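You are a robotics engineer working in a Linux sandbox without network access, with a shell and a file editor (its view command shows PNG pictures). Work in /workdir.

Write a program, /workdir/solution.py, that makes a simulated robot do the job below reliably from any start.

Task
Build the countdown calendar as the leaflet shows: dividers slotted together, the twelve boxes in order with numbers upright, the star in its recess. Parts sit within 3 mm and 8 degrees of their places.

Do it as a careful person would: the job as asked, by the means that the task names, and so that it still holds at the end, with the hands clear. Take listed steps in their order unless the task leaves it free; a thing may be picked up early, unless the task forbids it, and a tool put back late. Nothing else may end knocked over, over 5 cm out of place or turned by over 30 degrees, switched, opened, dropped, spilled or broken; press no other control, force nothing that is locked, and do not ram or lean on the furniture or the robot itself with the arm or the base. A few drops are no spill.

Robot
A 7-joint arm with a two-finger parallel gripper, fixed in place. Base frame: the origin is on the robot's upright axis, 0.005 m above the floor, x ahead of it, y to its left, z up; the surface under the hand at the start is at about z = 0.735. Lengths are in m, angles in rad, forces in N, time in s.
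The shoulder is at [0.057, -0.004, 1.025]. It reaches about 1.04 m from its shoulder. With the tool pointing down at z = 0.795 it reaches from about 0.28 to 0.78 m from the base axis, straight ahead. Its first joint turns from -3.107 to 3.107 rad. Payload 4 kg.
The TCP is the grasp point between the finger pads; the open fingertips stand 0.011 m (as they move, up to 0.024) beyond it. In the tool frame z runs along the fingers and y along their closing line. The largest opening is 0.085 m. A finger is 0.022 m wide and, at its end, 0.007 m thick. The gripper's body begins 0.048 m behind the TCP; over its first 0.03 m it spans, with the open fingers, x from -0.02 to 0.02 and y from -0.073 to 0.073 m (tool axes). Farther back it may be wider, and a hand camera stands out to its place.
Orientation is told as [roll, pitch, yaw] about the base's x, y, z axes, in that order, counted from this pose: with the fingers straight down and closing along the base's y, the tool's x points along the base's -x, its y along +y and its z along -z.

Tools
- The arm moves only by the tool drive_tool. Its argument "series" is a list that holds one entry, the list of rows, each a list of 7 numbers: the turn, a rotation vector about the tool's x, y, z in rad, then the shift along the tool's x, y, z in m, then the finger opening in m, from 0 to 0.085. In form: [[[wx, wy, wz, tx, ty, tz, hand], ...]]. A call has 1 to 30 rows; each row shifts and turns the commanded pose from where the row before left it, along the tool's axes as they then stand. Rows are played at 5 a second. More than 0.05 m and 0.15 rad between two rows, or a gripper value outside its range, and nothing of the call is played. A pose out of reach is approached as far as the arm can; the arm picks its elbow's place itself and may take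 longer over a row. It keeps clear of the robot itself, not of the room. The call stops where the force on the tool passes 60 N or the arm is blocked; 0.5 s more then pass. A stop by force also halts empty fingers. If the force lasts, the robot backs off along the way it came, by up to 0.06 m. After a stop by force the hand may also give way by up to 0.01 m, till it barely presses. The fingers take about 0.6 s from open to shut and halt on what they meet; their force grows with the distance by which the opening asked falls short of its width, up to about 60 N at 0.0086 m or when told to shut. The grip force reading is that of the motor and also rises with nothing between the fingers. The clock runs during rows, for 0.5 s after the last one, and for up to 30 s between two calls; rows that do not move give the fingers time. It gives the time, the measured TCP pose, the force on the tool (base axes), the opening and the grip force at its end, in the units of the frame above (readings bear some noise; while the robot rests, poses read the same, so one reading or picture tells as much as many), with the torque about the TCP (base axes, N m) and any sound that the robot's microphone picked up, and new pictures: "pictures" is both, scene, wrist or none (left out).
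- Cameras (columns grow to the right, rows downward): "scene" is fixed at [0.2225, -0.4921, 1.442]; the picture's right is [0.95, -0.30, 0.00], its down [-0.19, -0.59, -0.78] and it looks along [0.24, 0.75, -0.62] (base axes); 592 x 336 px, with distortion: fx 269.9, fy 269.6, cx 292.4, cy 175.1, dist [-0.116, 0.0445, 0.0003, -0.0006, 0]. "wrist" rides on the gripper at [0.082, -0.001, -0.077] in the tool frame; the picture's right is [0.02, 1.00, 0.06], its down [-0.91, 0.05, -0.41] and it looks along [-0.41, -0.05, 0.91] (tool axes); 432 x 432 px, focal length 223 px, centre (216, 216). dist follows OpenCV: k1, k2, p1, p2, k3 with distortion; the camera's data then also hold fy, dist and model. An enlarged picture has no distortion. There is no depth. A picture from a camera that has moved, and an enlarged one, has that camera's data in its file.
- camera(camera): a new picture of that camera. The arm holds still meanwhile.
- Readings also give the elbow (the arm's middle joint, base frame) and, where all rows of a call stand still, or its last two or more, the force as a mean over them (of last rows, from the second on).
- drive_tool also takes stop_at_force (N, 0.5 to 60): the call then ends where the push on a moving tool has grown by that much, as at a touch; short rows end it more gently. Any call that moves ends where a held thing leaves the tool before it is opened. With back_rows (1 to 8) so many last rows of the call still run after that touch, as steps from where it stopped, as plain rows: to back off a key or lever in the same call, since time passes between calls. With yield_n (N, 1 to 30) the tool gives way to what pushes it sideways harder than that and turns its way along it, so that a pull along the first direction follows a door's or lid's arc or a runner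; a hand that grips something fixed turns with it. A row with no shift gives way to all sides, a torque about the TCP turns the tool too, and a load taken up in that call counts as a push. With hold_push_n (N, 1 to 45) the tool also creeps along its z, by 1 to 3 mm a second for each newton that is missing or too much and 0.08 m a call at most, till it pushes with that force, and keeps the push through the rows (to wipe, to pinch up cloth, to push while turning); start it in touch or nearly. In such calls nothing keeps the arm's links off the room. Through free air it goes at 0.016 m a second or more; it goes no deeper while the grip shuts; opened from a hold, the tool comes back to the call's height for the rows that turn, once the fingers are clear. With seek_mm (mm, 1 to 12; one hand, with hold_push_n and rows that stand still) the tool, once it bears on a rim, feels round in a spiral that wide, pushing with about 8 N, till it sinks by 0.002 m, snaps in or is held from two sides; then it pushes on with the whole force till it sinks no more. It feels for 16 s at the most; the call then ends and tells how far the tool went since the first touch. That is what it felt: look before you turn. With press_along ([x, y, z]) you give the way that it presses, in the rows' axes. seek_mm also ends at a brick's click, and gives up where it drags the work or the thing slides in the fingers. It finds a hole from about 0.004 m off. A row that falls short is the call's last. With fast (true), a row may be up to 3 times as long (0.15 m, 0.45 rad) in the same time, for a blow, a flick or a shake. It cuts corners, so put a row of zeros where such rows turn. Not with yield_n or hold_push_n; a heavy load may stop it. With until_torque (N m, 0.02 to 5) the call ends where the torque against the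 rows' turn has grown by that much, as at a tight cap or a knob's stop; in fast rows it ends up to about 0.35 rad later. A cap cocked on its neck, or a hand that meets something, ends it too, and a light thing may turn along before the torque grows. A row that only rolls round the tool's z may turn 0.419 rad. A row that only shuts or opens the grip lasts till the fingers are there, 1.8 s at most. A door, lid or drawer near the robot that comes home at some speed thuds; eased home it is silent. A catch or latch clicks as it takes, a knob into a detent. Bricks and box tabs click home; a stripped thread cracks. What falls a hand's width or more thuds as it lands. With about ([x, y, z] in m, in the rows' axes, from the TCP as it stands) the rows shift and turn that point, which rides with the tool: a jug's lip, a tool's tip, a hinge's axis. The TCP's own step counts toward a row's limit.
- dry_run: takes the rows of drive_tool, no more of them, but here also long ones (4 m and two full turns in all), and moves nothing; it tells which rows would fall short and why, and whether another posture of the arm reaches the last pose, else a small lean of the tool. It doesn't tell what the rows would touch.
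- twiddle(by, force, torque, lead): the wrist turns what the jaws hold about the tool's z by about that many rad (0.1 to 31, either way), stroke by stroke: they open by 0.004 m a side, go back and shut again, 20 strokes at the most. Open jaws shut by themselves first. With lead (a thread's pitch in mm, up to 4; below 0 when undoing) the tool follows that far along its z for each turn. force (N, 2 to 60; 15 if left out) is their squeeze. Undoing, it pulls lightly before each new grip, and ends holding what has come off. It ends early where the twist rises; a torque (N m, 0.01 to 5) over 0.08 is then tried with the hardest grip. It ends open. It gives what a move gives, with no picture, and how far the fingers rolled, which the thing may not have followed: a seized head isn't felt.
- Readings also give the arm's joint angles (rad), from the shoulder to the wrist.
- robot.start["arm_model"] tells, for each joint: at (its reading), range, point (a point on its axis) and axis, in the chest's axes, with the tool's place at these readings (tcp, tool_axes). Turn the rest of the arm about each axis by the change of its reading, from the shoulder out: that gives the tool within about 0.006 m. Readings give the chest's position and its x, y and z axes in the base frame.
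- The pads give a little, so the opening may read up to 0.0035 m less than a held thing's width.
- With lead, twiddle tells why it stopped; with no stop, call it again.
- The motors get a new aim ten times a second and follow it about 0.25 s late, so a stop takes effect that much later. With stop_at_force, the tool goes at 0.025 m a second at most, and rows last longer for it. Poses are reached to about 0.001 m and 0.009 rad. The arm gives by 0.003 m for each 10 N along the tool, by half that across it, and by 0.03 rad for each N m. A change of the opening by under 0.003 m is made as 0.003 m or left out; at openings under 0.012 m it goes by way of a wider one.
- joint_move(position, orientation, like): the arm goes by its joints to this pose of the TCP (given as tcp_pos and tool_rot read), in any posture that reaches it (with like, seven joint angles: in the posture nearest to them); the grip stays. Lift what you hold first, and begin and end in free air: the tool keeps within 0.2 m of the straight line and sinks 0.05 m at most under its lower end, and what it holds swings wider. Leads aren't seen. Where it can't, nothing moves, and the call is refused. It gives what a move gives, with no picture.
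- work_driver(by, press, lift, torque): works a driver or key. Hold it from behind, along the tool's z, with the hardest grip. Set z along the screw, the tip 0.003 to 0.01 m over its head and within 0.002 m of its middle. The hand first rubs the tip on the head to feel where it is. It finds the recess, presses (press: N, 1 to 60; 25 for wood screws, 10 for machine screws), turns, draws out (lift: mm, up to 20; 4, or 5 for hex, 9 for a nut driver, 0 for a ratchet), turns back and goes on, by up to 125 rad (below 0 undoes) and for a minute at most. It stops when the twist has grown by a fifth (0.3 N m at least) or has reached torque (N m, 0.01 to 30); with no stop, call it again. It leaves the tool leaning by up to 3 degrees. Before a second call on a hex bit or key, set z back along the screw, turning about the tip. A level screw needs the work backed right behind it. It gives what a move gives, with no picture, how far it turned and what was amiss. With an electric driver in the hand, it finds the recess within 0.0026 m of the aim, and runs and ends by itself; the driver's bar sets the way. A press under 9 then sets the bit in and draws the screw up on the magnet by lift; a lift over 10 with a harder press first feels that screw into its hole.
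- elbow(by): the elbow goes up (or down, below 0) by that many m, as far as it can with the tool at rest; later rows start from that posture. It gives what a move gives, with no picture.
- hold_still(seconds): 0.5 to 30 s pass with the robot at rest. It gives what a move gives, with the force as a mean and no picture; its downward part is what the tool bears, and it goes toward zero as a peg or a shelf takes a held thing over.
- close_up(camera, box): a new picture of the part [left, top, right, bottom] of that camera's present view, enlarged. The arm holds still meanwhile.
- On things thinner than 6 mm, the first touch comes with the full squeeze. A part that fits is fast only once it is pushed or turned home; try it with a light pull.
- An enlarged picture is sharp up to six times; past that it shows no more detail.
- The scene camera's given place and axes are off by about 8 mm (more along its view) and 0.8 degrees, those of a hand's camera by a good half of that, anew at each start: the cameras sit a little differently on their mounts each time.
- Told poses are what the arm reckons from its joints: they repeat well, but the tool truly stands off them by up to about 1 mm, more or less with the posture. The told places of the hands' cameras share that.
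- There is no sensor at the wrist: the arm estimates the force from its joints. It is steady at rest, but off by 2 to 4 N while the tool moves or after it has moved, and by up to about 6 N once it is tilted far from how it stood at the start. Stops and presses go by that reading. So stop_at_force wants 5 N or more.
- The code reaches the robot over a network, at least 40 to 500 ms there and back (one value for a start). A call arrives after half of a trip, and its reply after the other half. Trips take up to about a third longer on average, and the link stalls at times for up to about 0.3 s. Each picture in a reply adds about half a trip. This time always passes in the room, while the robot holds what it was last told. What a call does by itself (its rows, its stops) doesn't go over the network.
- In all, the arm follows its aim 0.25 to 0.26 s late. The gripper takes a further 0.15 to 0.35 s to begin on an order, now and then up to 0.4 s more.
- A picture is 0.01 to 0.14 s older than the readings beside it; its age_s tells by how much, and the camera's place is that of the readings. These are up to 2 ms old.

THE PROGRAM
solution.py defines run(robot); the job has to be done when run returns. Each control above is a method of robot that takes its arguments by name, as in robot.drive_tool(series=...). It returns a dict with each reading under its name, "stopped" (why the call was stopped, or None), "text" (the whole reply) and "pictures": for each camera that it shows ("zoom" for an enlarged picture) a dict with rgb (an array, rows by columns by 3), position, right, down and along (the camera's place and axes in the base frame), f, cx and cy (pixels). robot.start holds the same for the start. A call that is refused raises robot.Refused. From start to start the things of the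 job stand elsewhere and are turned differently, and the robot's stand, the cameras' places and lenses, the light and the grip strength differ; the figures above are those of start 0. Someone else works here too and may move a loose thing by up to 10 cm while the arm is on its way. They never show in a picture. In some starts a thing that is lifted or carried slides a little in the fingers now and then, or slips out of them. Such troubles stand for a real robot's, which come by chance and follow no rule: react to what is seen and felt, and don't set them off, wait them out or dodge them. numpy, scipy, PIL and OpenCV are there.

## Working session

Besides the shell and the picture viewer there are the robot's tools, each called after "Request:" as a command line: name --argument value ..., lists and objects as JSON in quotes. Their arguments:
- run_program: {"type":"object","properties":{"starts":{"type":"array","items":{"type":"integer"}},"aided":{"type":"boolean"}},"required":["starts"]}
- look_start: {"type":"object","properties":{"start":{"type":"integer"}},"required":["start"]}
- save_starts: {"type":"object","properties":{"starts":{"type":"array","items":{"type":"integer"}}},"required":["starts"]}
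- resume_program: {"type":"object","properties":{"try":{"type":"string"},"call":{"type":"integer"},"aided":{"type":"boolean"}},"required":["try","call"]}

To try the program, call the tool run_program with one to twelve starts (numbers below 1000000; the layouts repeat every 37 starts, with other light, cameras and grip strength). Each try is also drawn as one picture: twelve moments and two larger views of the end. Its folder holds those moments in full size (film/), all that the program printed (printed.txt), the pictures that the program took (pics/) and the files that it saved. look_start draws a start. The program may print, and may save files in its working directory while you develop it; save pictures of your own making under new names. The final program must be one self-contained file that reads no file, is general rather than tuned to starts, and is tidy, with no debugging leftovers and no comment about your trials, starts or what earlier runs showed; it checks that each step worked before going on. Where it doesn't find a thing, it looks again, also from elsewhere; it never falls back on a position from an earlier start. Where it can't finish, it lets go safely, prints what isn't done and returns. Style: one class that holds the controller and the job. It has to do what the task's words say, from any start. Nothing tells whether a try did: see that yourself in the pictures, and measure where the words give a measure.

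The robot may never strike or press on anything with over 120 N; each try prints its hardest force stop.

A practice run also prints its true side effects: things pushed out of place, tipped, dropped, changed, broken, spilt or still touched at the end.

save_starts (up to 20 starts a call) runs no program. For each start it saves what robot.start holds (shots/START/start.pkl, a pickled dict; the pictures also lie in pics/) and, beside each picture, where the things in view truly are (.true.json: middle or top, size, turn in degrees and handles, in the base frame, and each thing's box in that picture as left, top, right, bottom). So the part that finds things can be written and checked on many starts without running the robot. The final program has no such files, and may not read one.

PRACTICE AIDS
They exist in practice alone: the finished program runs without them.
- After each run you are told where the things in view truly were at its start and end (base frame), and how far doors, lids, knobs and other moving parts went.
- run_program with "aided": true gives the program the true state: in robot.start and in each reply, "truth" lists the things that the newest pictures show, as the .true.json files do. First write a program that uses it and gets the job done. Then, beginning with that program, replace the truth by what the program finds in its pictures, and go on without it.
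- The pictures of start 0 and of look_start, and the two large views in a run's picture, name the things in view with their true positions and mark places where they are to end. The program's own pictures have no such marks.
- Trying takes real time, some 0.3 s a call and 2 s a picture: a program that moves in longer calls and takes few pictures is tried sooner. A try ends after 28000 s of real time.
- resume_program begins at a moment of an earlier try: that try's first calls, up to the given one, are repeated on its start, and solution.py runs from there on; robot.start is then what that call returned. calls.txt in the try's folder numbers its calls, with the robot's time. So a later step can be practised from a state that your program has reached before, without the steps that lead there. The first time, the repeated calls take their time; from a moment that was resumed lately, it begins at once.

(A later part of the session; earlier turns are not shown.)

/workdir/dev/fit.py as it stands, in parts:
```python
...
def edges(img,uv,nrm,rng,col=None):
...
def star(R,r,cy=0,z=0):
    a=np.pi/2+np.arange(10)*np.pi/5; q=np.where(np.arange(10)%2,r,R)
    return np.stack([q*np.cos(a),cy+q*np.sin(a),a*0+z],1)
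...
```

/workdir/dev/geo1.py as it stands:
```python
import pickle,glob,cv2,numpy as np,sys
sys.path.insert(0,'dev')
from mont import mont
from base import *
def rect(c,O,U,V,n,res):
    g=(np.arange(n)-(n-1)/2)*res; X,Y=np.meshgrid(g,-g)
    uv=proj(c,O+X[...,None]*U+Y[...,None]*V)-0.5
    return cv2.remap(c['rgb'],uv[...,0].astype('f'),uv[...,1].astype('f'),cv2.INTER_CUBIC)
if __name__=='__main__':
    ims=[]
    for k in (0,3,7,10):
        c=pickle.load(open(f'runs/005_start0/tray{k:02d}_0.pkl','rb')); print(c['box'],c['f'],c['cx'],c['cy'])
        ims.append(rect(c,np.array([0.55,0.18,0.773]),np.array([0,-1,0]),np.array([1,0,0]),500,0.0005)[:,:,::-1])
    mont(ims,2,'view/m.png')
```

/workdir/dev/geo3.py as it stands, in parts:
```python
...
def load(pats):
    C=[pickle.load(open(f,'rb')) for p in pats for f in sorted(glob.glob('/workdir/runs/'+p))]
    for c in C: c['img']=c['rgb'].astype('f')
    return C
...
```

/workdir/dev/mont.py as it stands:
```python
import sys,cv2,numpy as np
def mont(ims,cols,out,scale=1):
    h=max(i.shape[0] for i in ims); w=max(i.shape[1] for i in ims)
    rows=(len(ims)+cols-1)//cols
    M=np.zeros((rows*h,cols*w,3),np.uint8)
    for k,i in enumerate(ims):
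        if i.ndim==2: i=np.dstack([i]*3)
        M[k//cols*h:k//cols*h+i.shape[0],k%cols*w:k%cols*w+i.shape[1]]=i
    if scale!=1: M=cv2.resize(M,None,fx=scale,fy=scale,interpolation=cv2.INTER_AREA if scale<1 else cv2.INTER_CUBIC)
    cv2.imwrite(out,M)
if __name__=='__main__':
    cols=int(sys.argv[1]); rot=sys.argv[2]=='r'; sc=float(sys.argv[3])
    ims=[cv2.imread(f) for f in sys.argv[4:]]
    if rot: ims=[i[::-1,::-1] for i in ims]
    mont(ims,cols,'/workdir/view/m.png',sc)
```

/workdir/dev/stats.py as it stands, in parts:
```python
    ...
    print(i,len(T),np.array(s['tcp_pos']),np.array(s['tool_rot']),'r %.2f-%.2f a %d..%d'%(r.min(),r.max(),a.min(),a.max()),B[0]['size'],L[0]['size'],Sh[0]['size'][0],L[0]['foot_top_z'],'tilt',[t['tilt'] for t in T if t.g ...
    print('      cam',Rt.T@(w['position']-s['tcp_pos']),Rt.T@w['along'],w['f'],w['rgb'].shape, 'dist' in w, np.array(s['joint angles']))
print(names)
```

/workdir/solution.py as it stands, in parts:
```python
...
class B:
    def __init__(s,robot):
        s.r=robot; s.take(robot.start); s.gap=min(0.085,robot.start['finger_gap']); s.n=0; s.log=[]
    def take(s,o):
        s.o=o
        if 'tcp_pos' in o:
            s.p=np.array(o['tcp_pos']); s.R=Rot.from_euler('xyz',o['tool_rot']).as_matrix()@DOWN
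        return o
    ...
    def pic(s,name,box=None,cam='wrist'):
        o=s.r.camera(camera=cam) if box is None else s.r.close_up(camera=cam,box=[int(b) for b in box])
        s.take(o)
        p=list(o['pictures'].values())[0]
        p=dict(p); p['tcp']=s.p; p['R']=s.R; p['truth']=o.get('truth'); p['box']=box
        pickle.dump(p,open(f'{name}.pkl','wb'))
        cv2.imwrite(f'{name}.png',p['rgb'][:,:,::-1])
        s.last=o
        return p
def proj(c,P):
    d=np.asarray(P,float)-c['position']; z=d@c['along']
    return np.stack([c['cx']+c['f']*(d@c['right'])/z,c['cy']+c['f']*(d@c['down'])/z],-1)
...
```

```bash
cd /workdir/runs/009*; python3 - <<'E'
import sys; sys.path.insert(0,'/workdir/dev')
from fit import *
from geo1 import rect
ims=[]
for k in range(4):
    c=pickle.load(open(f'hand{k}.pkl','rb')); R=c['R']
    U=R[:,1] if k<3 else R[:,0]
    im=rect(c,c['tcp']-R[:,2]*0.05+(U*0.02 if k==3 else 0),U,-R[:,2],432,0.0005)[:,:,::-1]
    im=(255*(im/255.)**0.6).astype('u1').copy()
    for j in range(16,432,40): im[j,::4]=(0,255,255); im[::4,j]=(0,255,255)
    ims.append(im)
for k in range(4): ims.append(cv2.imread(f'fing{k}.png'))
mont(ims,4,'/workdir/view/m.png')
E
```

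```text
(no output)
```

View /workdir/view/m.png

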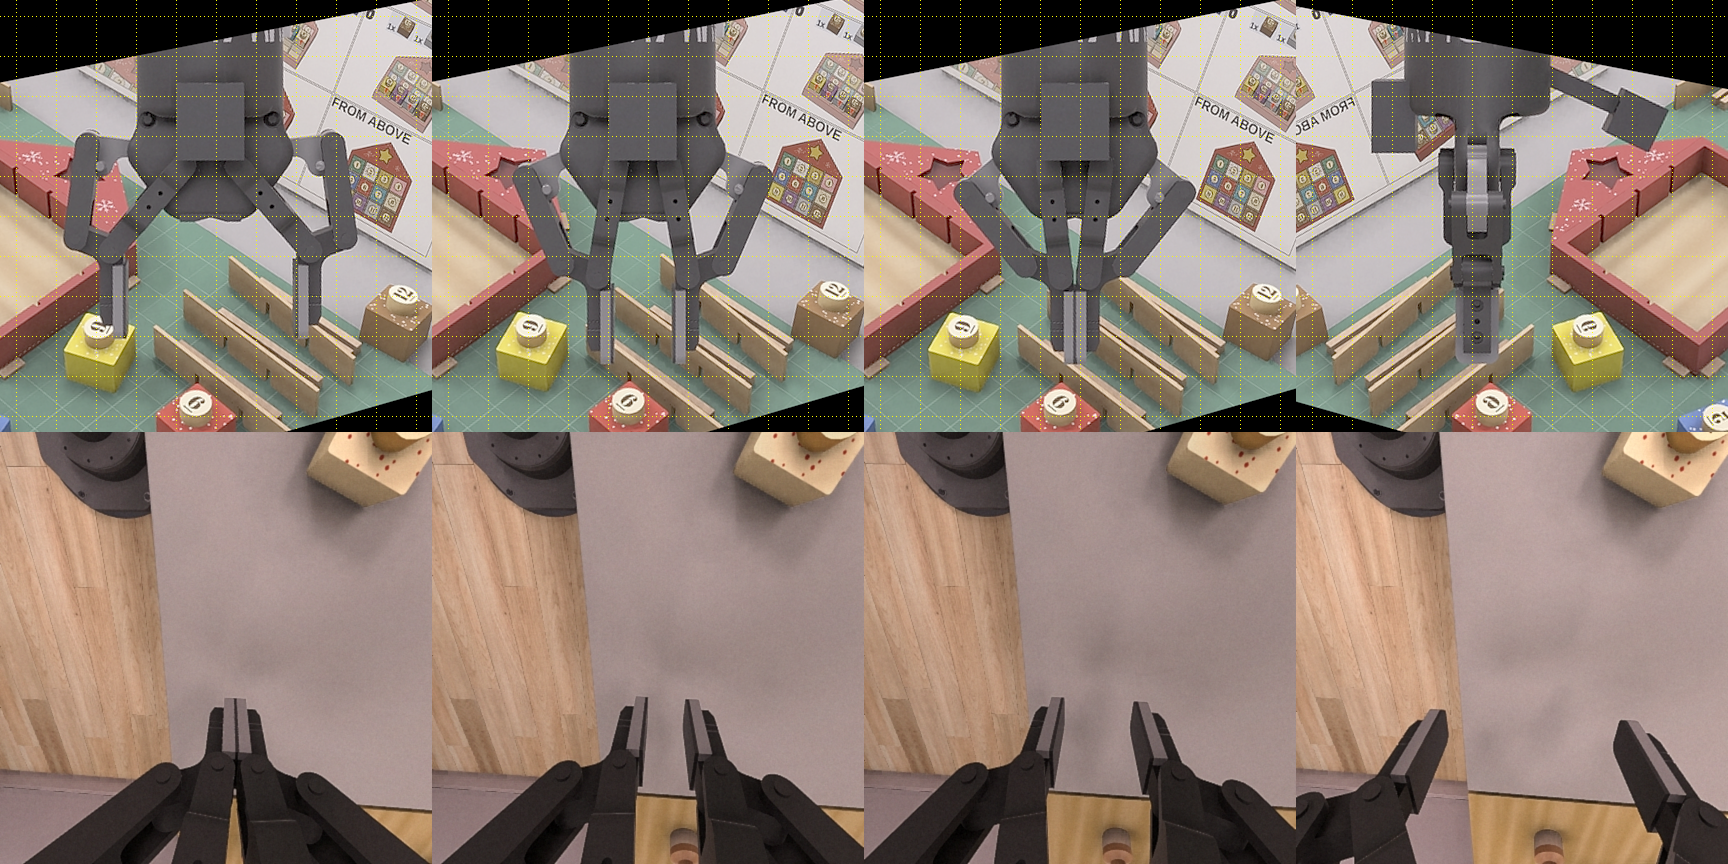

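```bash
cd /workdir; df -h . | tail -1; du -sh runs
mkdir -p src; cat > src/a_head.py <<'E'
"""Builds the countdown calendar: long dividers, short dividers, boxes 1 to 12, star.

Poses are 4 x 4 matrices in the base frame. Every part's own frame lies in the middle of
its top face, with z up. Sizes are those of a kit of scale 1; the scale is measured.
"""
from types import SimpleNamespace

import cv2
import numpy as np
from scipy.ndimage import gaussian_filter1d
from scipy.optimize import least_squares
from scipy.spatial.transform import Rotation

MM = 0.001
UP = np.array([0.0, 0.0, 1.0])

# The robot.
DOWN = np.diag([-1.0, 1.0, -1.0, 1.0])
SHOULDER = np.array([0.06, 0.0, 1.025])
WRIST = 0.3095
REACH = 0.72
OPEN = 0.085
TABLE_GUESS = 0.74

# The kit. The tray's x runs along its rows and its y towards the gable.
PITCH = 44 * MM
TRAY_INNER = (86.7 * MM, 64.7 * MM)
TRAY_OUTER = (95.7 * MM, 73.7 * MM)
TRAY_APEX = 139.8 * MM
TRAY_HEIGHT = 34 * MM
RECESS_Y = 100.7 * MM
RECESS_RADII = (23.6 * MM, 13.5 * MM)
RECESS_DEPTH = 5 * MM
STAR_RADII = (22 * MM, 12.5 * MM)
STAR_HEIGHT = 18 * MM
BOX_HALF = 19.85 * MM
BOX_HEIGHT = 42 * MM
KNOB_RADIUS = 11 * MM
KNOB_HEIGHT = 12 * MM
DIVIDER_LENGTH = {"long": 180 * MM, "short": 136 * MM}
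DIVIDER_HEIGHT = 30 * MM
DIVIDER_THICKNESS = 3 * MM
MAT_THICKNESS = 6 * MM

E
cat > src/b_geometry.py <<'E'

# ---------------------------------------------------------------- geometry

def shift(x, y, z):
    pose = np.eye(4)
    pose[:3, 3] = x, y, z
    return pose


def turn(x, y, z):
    pose = np.eye(4)
    pose[:3, :3] = cv2.Rodrigues(np.array([x, y, z], float))[0]
    return pose


def level(point, yaw):
    return shift(*point) @ turn(0, 0, yaw)


def turned_about(pose, point, rotvec):
    return shift(*point) @ turn(*rotvec) @ shift(*-np.asarray(point)) @ pose


def inverse(pose):
    return np.linalg.inv(pose)


def place(pose, points):
    return np.asarray(points, float) @ pose[:3, :3].T + pose[:3, 3]


def origin(pose):
    return pose[:3, 3].copy()


def rotvec(pose):
    return Rotation.from_matrix(pose[:3, :3]).as_rotvec()


def norm(vector):
    return np.linalg.norm(vector, axis=-1)


def unit(vector):
    return vector / np.maximum(norm(vector), 1e-12)[..., None]


def wrap(angle, period=2 * np.pi):
    return (angle + period / 2) % period - period / 2


def tilt_of(pose):
    """The level rotation vector that takes the vertical to the pose's z."""
    return unit(np.cross(UP, pose[:3, 2])) * np.arccos(np.clip(pose[2, 2], -1, 1))


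def yaw_of(pose):
    flat = turn(*-tilt_of(pose)) @ pose
    return np.arctan2(flat[1, 0], flat[0, 0])


def wrist_of(tool):
    """The wrist's centre, from the shoulder."""
    return place(tool, [0, 0, -WRIST]) - SHOULDER


def bearing(vector):
    return np.arctan2(vector[1], vector[0])


def twist_of(tool):
    """About how far the last joint stands from the middle of its range."""
    return wrap(yaw_of(tool @ DOWN) - bearing(wrist_of(tool)) + np.pi)


def in_reach(tool, rise=0.0):
    return norm(wrist_of(tool) + UP * rise) <= REACH


def leaned(tool, pivot, rise=0.0):
    """The tool pose, leaned about the pivot no more than the arm's reach demands."""
    axis = unit(np.cross(pivot - SHOULDER, UP))
    for angle in np.arange(0, 0.9, 0.01):
        pose = turned_about(tool, pivot, axis * angle)
        if in_reach(pose, rise):
            break
    return pose


def fingertip(gap):
    """How far the fingertips stand beyond the TCP; they swing on links of 57 mm."""
    return np.sqrt(0.057 ** 2 - (gap / 2 - 0.006) ** 2) - 0.033


# ---------------------------------------------------------------- shapes
# A shape is a list of flat outlines, each running anticlockwise round its face.

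def rectangle(half_x, half_y, z=0.0):
    return np.array([[-half_x, -half_y, z], [half_x, -half_y, z],
                     [half_x, half_y, z], [-half_x, half_y, z]])


def ring(radii, corners):
    angle = np.pi / 2 + np.arange(corners) * 2 * np.pi / corners
    radius = np.resize(radii, corners)
    return np.stack([radius * np.cos(angle), radius * np.sin(angle), 0 * angle], 1)


def prism(top, height):
    foot = top - UP * height
    sides = [np.array([top[i], top[i - 1], foot[i - 1], foot[i]]) for i in range(len(top))]
    return [top, foot[::-1], *sides]


def tray_outlines():
    """The rim's outline, then its two holes."""
    house = np.insert(rectangle(*TRAY_OUTER), 3, [0, TRAY_APEX, 0], axis=0)
    return [house, rectangle(*TRAY_INNER)[::-1], ring(RECESS_RADII, 10)[::-1] + [0, RECESS_Y, 0]]


def outlines(kind):
    if kind == "tray":
        return tray_outlines()
    if kind == "star":
        return prism(ring(STAR_RADII, 10), STAR_HEIGHT)[:2]
    if kind == "box":
        lid = rectangle(BOX_HALF, BOX_HALF, -KNOB_HEIGHT)
        return [ring(KNOB_RADIUS, 36), *prism(lid, BOX_HEIGHT - KNOB_HEIGHT)]
    return prism(rectangle(DIVIDER_LENGTH[kind] / 2, DIVIDER_THICKNESS / 2), DIVIDER_HEIGHT)


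def edge_model(kind, scale):
    """Points along a shape's edges, with each edge's direction and its face."""
    spacing = {"tray": 4 * MM, "star": 2 * MM}.get(kind, 3 * MM)
    rows = []
    for face, corners in enumerate(outlines(kind)):
        following = np.roll(corners, -1, axis=0)
        normal = unit(np.cross(corners, following).sum(0))
        if kind == "tray":
            face, normal = 0, UP
        for a, b in zip(corners, following):
            count = max(1, int(norm(b - a) / spacing) - 1)
            for share in np.arange(1, count + 1) / (count + 1):
                rows.append([*(a + (b - a) * share) * scale, *unit(b - a), *normal, face])
    rows = np.array(rows)
    return SimpleNamespace(points=rows[:, :3], along=rows[:, 3:6], normals=rows[:, 6:9],
                           faces=rows[:, 9].astype(int))

E
cat > src/c_vision.py <<'E'

# ---------------------------------------------------------------- pictures
# A view has a picture (rgb), the camera's pose, f and centre, and the mask of its fingers.

def project(view, points, camera=None):
    camera = view.camera if camera is None else camera
    seen = (points - camera[:3, 3]) @ camera[:3, :3]
    return seen[..., :2] / np.maximum(seen[..., 2:], 1e-3) * view.f + view.centre


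def sample(image, pixels):
    flat = (pixels.reshape(len(pixels), -1, 2) - 0.5).clip(-9, 9999).astype(np.float32)
    values = cv2.remap(image, flat, None, cv2.INTER_LINEAR, borderMode=cv2.BORDER_REPLICATE)
    return values.reshape(pixels.shape[:-1] + image.shape[2:])


def shown(view, pixels, margin=2):
    """Which pixels lie in the picture and clear of the fingers."""
    size = np.array(view.rgb.shape[1::-1])
    inside = ((pixels > margin) & (pixels < size - margin)).all(-1)
    return inside & (sample(view.fingers, pixels) == 0)


def grid(half_x, half_y, step):
    x, y = (np.arange(-round(half / step), round(half / step) + 1) * step
            for half in (half_x, half_y))
    return np.stack([*np.meshgrid(x, -y), np.zeros((len(y), len(x)))], -1)


def plan_view(view, points):
    """The picture's colours at a grid of points, and which of them it shows."""
    pixels = project(view, points)
    return sample(view.rgb, pixels), shown(view, pixels)


def stencil(shape, yaw, half, step):
    """A shape's outlines, turned and filled, on grid(half, half, step)."""
    middle = round(half / step)
    image = np.zeros((2 * middle + 1,) * 2, np.uint8)
    corners = [place(turn(0, 0, yaw), outline)[:, :2] * [1, -1] / step + middle
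               for outline in shape]
    cv2.fillPoly(image, [np.int32(c * 16) for c in corners], 255, cv2.LINE_AA, 4)
    return image.astype(np.float32) / 255


def tint(rgb, weights):
    """A colour contrast that hardly depends on the brightness."""
    return (np.log(rgb + 12) @ np.float32(weights)).astype(np.float32)


def find_edges(view, model, pose, span):
    """Looks across each visible edge of the model, span pixels either way."""
    points = place(pose, model.points)
    pixels = project(view, points)
    along = unit(project(view, place(pose, model.points + model.along * 1e-4)) - pixels)
    facing = (unit(origin(view.camera) - points) * (model.normals @ pose[:3, :3].T)).sum(1)
    index = np.flatnonzero((facing > 0.2) & shown(view, pixels, 4))
    if len(index) < 8:
        return None
    pixels, along, faces = pixels[index], along[index], model.faces[index]
    outward = along[:, ::-1] * [-1, 1]
    offsets = np.arange(-span - 4, span + 4.01, 0.5)
    lines = pixels[:, None] + outward[:, None] * offsets[:, None]
    colours = np.mean([sample(view.rgb, lines + k * along[:, None]) for k in (-1.5, 0, 1.5)], 0)
    slope = 2 * norm(gaussian_filter1d(colours, 1.5, axis=1, order=1))
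    merit = np.sqrt(slope)
    inner = (offsets > -4 - span / 2) & (offsets < -1)
    for face in set(faces):
        own = colours[faces == face]
        usual = np.median(own[:, inner], axis=(0, 1))
        merit[faces == face] *= np.roll(1 / (1 + (norm(own - usual) / 30) ** 2), 4, axis=1)
    merit *= (slope >= np.roll(slope, 1, 1)) & (slope > np.roll(slope, -1, 1))
    merit *= (abs(offsets) <= span) * (1 - 0.3 * (offsets / span) ** 2) * shown(view, lines)
    best, row = merit.argmax(1), np.arange(len(index))
    before, peak, after = (slope[row, best + k] for k in (-1, 0, 1))
    offset = offsets[best] + 0.25 * (before - after) / np.minimum(before - 2 * peak + after, -1e-6)
    good = (merit[row, best] > 0.5) & (peak > 3)
    return SimpleNamespace(view=view, sought=index, index=index[good], outward=outward[good],
                           pixels=(pixels + outward * offset[:, None])[good])


def edge_errors(edges, points, camera=None):
    miss = project(edges.view, points[edges.index], camera) - edges.pixels
    return (miss * edges.outward).sum(1)


def fit(views, model, pose, slack, within):
    """Moves a model onto the edges of the pictures.

    slack is the doubt about the given pose (three shifts and three turns, in its own axes) and
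    within how far off its edges are sought. The score is the share of edges that were met.
    """
    def moved(x):
        change = x * slack
        return pose @ shift(*change[:3]) @ turn(*change[3:])

    def errors(x):
        points = place(moved(x), model.points)
        return np.concatenate([edge_errors(edges, points) for edges in found])

    slack, x = np.array(slack), np.zeros(6)
    density = np.mean([view.f / norm(origin(view.camera) - origin(pose)) for view in views])
    close = max(0.8, 0.25 * MM * density)
    for span in np.maximum(within * density * np.array([1, 0.7, 0.4, 0.2, 0]), 2.5 * close):
        found = [find_edges(view, model, moved(x), span) for view in views]
        found = [edges for edges in found if edges and len(edges.index)]
        if not found:
            return SimpleNamespace(pose=pose, score=0.0, edges=[], met=np.zeros(0, int))
        for width in span * np.array([1, 0.5, 0.3, 0.2, 0.2]):
            miss = errors(x)
            slopes = np.stack([errors(x + step) - miss for step in np.eye(6) * 0.01], 1) / 0.01
            weighted = slopes.T / (1 + (miss / width) ** 2) / close ** 2
            x = x - np.linalg.solve(weighted @ slopes + np.eye(6), weighted @ miss + x)
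    met = np.concatenate([edges.index for edges in found])[abs(errors(x)) < close]
    score = len(met) / sum(len(edges.sought) for edges in found)
    return SimpleNamespace(pose=moved(x), score=score, edges=found, met=met)


def spot_tray(view, middle, half, yaws):
    """The best match of the tray's red rim round a point: its likeness and pose."""
    step = 3 * MM
    points = grid(half, half, step) + middle
    rgb, seen = plan_view(view, points)
    red = np.clip((tint(rgb, [1, -1.5, 0.5]) - 0.3) * 4, 0, 1) * seen
    best = (0.0, None)
    for yaw in yaws:
        rim = stencil([0.96 * outline for outline in tray_outlines()], yaw, 0.16, step)
        pattern = rim - cv2.GaussianBlur(rim, (0, 0), 5)
        match = cv2.filter2D(red, -1, pattern / (pattern * rim).sum())
        at = np.unravel_index(match.argmax(), match.shape)
        if match[at] > best[0]:
            best = (match[at], level(points[at], yaw))
    return best

E
cat > src/e_control.py <<'E'

class CalendarBuilder:
    """The controller and the job."""

    def __init__(self, robot):
        self.robot = robot
        self.read(robot.start)
        self.aim = self.tool
        self.gap = OPEN
        self.mount = inverse(self.tool) @ self.told_camera(robot.start["pictures"]["wrist"])
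        self.mount_error = np.eye(4)
        self.scale = 0.96
        self.tray = None

    # ------------------------------------------------------------ moving

    def read(self, reply):
        self.reading = reply
        rotation = Rotation.from_euler("xyz", reply["tool_rot"]).as_rotvec()
        self.tool = shift(*reply["tcp_pos"]) @ turn(*rotation) @ DOWN

    def play(self, poses, **options):
        """Drives through the poses, one to a row. False if the arm didn't get there."""
        for first in range(0, len(poses), 30):
            rows = []
            for pose in poses[first:first + 30]:
                step = inverse(self.aim) @ pose
                row = np.round([*rotvec(step), *origin(step), self.gap], 4)
                self.aim = self.aim @ shift(*row[3:6]) @ turn(*row[:3])
                rows.append(row.tolist())
            self.read(self.robot.drive_tool(series=[rows], **options))
            miss = inverse(self.aim) @ self.tool
            if self.reading["stopped"] or norm(origin(miss)) > 5 * MM or norm(rotvec(miss)) > 0.04:
                self.aim = self.tool
                return False
        return True

    def line(self, start, goal, step=0.045):
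        """Poses from start to goal; the hand turns the way that its last joint allows."""
        a, b = start @ DOWN, goal @ DOWN
        joint = self.reading["joint angles"][6]
        joint += wrap(twist_of(start) - twist_of(self.tool))
        swing = wrap(bearing(wrist_of(goal)) - bearing(wrist_of(start)))
        wanted = twist_of(goal) - joint + swing
        spin = wanted + wrap(yaw_of(b) - yaw_of(a) - wanted)
        lean, way = tilt_of(b) - tilt_of(a), origin(b) - origin(a)
        count = int(max(norm(way) / step, (abs(spin) + norm(lean)) / 0.145)) + 1
        return [shift(*origin(a) + way * share) @ turn(*tilt_of(a) + lean * share)
                @ turn(0, 0, yaw_of(a) + spin * share) @ DOWN
                for share in np.arange(1, count + 1) / count]

    def move(self, *goals, step=0.045):
        """Moves through free air by way of the goals and comes to rest."""
        poses = [self.aim]
        for goal in goals:
            poses += self.line(poses[-1], goal, step)
        if not self.play(poses[1:] + poses[-1:]):
            return False
        miss = inverse(self.aim) @ self.tool
        self.aim = self.aim @ shift(*origin(miss) * 0.2) @ turn(*rotvec(miss) * 0.2)
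        return True

    def travel(self, goal):
        """Goes to the goal over everything that stands on the table."""
        safe = TABLE_GUESS + 0.2 if self.tray is None else self.tray[2, 3] + 0.075
        for _ in range(3):
            over = [shift(0, 0, safe - pose[2, 3]) @ pose
                    for pose in (self.aim, goal) if pose[2, 3] < safe - 2 * MM]
            if self.move(*over, goal):
                return
        raise RuntimeError("the arm doesn't get to where it should")

    def grip(self, gap):
        """Opens or shuts the fingers and gives the opening that they reach."""
        self.gap = float(np.clip(gap, 0, OPEN))
        self.play([self.aim] * 2)
        return self.reading["finger_gap"]

    # ------------------------------------------------------------ looking

    @staticmethod
    def told_camera(picture):
        camera = shift(*picture["position"])
        axes = np.stack([picture["right"], picture["down"], picture["along"]], 1)
        camera[:3, :3] = Rotation.from_matrix(axes).as_matrix()
        return camera

    def view_of(self, picture, on_hand=True):
        told = self.told_camera(picture)
        view = SimpleNamespace(
            rgb=np.asarray(picture["rgb"], np.float32), f=picture["f"], told=told, camera=told,
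            centre=np.array([picture["cx"], picture["cy"]]), tool=told @ inverse(self.mount),
            fingers=np.zeros(picture["rgb"].shape[:2], np.uint8))
        if on_hand:
            view.camera = told @ self.mount_error
            pad = self.reading["finger_gap"] / 2
            tip = fingertip(2 * pad)
            blocks = [(0.0115, pad - 0.0004, pad + 0.0075, tip + 0.0007, tip - 0.04),
                      (0.009, pad, pad + 0.015, tip - 0.003, tip - 0.04),
                      (0.016, pad - 0.001, pad + 0.034, tip - 0.035, tip - 0.055),
                      (0.021, 0.0, 0.075, tip - 0.047, -0.06)]
            for half, inner, outer, low, high in blocks:
                for side in (-1, 1):
                    corners = [[x, side * y, z] for x in (-half, half)
                               for y in (inner, outer) for z in (low, high)]
                    pixels = np.int32(project(view, place(view.tool, corners)))
                    cv2.fillConvexPoly(view.fingers, cv2.convexHull(pixels), 255)
        return view

    def picture(self, points=None, margin=0.0):
        """A view from the hand's camera: all of it, or enlarged round the points."""
        lens = self.robot.start["pictures"]["wrist"]
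        size = np.array(lens["rgb"].shape[1::-1])
        if points is not None:
            seen = place(inverse(self.tool @ self.mount @ self.mount_error), np.atleast_2d(points))
            zoom = lens["f"] / np.maximum(seen[:, 2:], 0.02)
            centre = [lens["cx"], lens["cy"]]
            low = np.clip(((seen[:, :2] - margin) * zoom + centre).min(0), 0, size)
            high = np.clip(((seen[:, :2] + margin) * zoom + centre).max(0), 0, size)
            side = int(max(*(high - low), size.min() / 6))
            if side < 0.95 * size.min():
                left, top = np.clip((low + high - side) / 2, 0, size - side).astype(int).tolist()
                reply = self.robot.close_up(camera="wrist", box=[left, top, left + side, top + side])
                return self.view_of(reply["pictures"]["zoom"])
        return self.view_of(self.robot.camera(camera="wrist")["pictures"]["wrist"])

    def viewpoint(self, point, distance, twist, tilt=0.0):
        """A tool pose that has the point that far under the camera, tilted across the arm."""
        outward = unit((point - SHOULDER) * [1, 1, 0])
        tool = turn(*outward * tilt) @ turn(0, 0, bearing(outward) - np.pi + twist) @ DOWN
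        target = origin(self.mount) + distance * unit(np.array([-0.17, 0, 1]))
        return leaned(shift(*point) @ tool @ shift(*-target), point)

    # ------------------------------------------------------------ the tray

    def sight_tray(self, view, guess, yaws):
        likeness, pose = spot_tray(view, origin(guess), 0.3, yaws)
        if likeness < 0.3:
            return None
        slack = [0.01, 0.01, 0.02, 0.01, 0.01, 0.1]
        found = fit([view], edge_model("tray", self.scale), pose, slack, 8 * MM)
        found = fit([view], edge_model("tray", self.scale), found.pose, slack, 4 * MM)
        return found if found.score > 0.55 else None

    def first_views(self):
        """Views in which to seek the tray: those at hand, then a sweep over the table."""
        yield self.view_of(self.robot.start["pictures"]["wrist"])
        height, width = self.robot.start["pictures"]["scene"]["rgb"].shape[:2]
        reply = self.robot.close_up(camera="scene", box=[0, 0, width, height])
        yield self.view_of(reply["pictures"]["zoom"], on_hand=False)
        ahead = bearing(origin(self.tool))
        for angle in ahead + np.array([0, 0.5, -0.5, 1, -1, 1.5, -1.5]):
            point = np.array([0.55 * np.cos(angle), 0.55 * np.sin(angle), TABLE_GUESS])
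            self.travel(self.viewpoint(point, 0.45, np.pi / 2))
            yield self.picture()

    def find_tray(self):
        yaws = np.radians(np.arange(0, 360, 6))
        for view in self.first_views():
            likeness, guess = spot_tray(view, [0.2, 0.2, TABLE_GUESS + 0.04], 0.75, yaws)
            if likeness > 0.35:
                self.travel(self.viewpoint(origin(guess), 0.36, np.pi / 2))
                found = self.sight_tray(self.picture(origin(guess), 0.18), guess, yaws)
                if found:
                    return found
        raise RuntimeError("the tray is nowhere to be seen")

    def calibrate(self):
        """Measures the tray's pose, the kit's scale and how the camera truly sits on the hand."""
        sights = [self.find_tray()]
        guess = level(origin(sights[0].pose), yaw_of(sights[0].pose))
        corners = place(guess, tray_outlines()[0])
        for twist, tilt in ((2.1, 0), (1.57, -0.45), (1.2, 0.5), (0, 0), (-1.2, -0.5), (-2.0, 0)):
            self.travel(self.viewpoint(corners.mean(0), 0.24, twist, tilt))
            sights.append(self.sight_tray(self.picture(corners, 0.02), guess, [yaw_of(guess)]))
        found = [sight.edges[0] for sight in sights if sight]
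        if len(found) < 5:
            raise RuntimeError("the tray can't be measured")
        model = edge_model("tray", 1.0)

        def errors(x):
            points = place(level(x[:3], x[3]), model.points * x[4])
            error = shift(*x[5:8]) @ turn(*x[8:])
            misses = [edge_errors(edges, points, edges.view.told @ error) for edges in found]
            return np.concatenate([*misses, x[5:] * 100])

        x = [*origin(guess), yaw_of(guess), self.scale, 0, 0, 0, 0, 0, 0]
        x = least_squares(errors, x, x_scale=MM).x
        x = least_squares(errors, x, loss="soft_l1", f_scale=0.7, x_scale=MM).x
        self.tray, self.scale = level(x[:3], x[3]), x[4]
        self.mount_error = shift(*x[5:8]) @ turn(*x[8:])
        self.mat = x[2] - TRAY_HEIGHT * self.scale
        log("calib", x, [s and round(s.score, 2) for s in sights], np.median(abs(errors(x))))  #DEV
        self.models = {kind: edge_model(kind, self.scale)
                       for kind in ("tray", "long", "short", "box", "star")}
E
cat > dev/hook.py <<'E'


# ---- dev hook
import pickle as _pk, traceback as _tb, time as _tm
np.set_printoptions(precision=4, suppress=True, linewidth=200)
_LOG = []; _REC = []; _VIEWS = []; _STATE = {}
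def log(*a):
    _LOG.append(f"[{len(_REC)}] " + " ".join(f"{x:.4g}" if isinstance(x, (float, np.floating)) else str(x) for x in a))
def p6(T): return np.r_[origin(T) * 1000, np.degrees(rotvec(T))].round(2)
class _Rec:
    def __init__(s, r): s.r = r; s.start = r.start; s.Refused = r.Refused
    def __getattr__(s, n):
        def f(**k):
            o = getattr(s.r, n)(**k)
            q = dict(o); q["pictures"] = {c: {a: b for a, b in p.items() if a != "rgb"} for c, p in o.get("pictures", {}).items()}
            _REC.append((n, k, q))
            if o.get("stopped"): log("STOP", o["stopped"][:90], o.get("force"), o.get("finger_gap"))
            for key in o:
                if key not in _KEYS: log("KEY", key, o[key])
            return o
        return f
_KEYS = {'stopped', 'text', 'clock', 'tcp_pos', 'tool_rot', 'force', 'wrist_torque', 'finger_gap', 'grasp_force', 'joint angles', 'elbow', "joints allow a turn about the tool's z of", 'chest position', 'chest axes', 'pictures', 'taken', 'truth'}
class _K(set):
    def __contains__(s, k): return set.__contains__(s, k) or 'times; it has' in k or k.startswith('stopped in')
_KEYS = _K(_KEYS)
_view_of = CalendarBuilder.view_of
def _vo(self, picture, on_hand=True):
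    import sys
    v = _view_of(self, picture, on_hand); fr = sys._getframe(1); names = []
    while fr and len(names) < 5: names.append(fr.f_code.co_name); fr = fr.f_back
    v.call = len(_REC)
    _VIEWS.append(dict(call=len(_REC), by=names, f=v.f, told=v.told, camera=v.camera, centre=v.centre, tool=v.tool, gap=self.reading["finger_gap"], fingers=cv2.imencode(".png", v.fingers)[1], sum=int(picture["rgb"].sum())))
    return v
CalendarBuilder.view_of = _vo
def run(robot):
    b = CalendarBuilder(_Rec(robot)); t0 = _tm.time()
    try:
        _main(b)
    except Exception:
        log(_tb.format_exc()); print(_tb.format_exc()[-600:])
    finally:
        log("real time", _tm.time() - t0, "cpu", _tm.process_time())
        open("log.txt", "w").write("\n".join(_LOG) + "\n")
        _pk.dump(dict(rec=_REC, views=_VIEWS, state={k: v for k, v in vars(b).items() if k in ("tray", "scale", "mount", "mount_error", "mat")}, extra=_STATE), open("rec.pkl", "wb"))
def _main(b): b.run()
E
cat > dev/build.sh <<'E'
#!/bin/bash
# build.sh            -> final (no DEV lines);  build.sh dev [extra.py] -> with hook
cd /workdir
if [ "$1" = dev ]; then cat src/*.py dev/hook.py $2 > solution.py; else cat src/*.py | grep -v '#DEV' > solution.py; fi
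cat src/*.py dev/hook.py > dev/sol.py
python3 -c "import ast;ast.parse(open('solution.py').read())" && wc -l solution.py
E
chmod +x dev/build.sh; cat > dev/x_survey.py <<'E'
def _main(b):
    b.calibrate()
    for u in (-0.38,-0.19,0,0.19,0.38):
        P=place(b.tray,[u,0,0]); tw=wrap(yaw_of(b.tray)-bearing(P-SHOULDER)+np.pi)
        b.travel(b.viewpoint(P,0.3,tw)); log(u,tw,b.reading['joint angles'],tilt_of(b.tool@DOWN))
        b.picture()
        for v in (-0.11,0.11): b.picture(place(b.tray,[u,v,0]),0.125)
    P=place(b.tray,[0,0.3,0.06]); t=b.viewpoint(P,0.3,1.57); t=shift(*P)@turn(*b.tray[:3,0]*0.8)@turn(0,0,yaw_of(b.tray))@DOWN@shift(-0.03,0,-0.25)
    b.travel(t); b.picture(P,0.2)
E
dev/build.sh dev dev/x_survey.py
```

```text
/dev/vda        252G  1.6G   80G   2% /
193M	runs
575 solution.py
```

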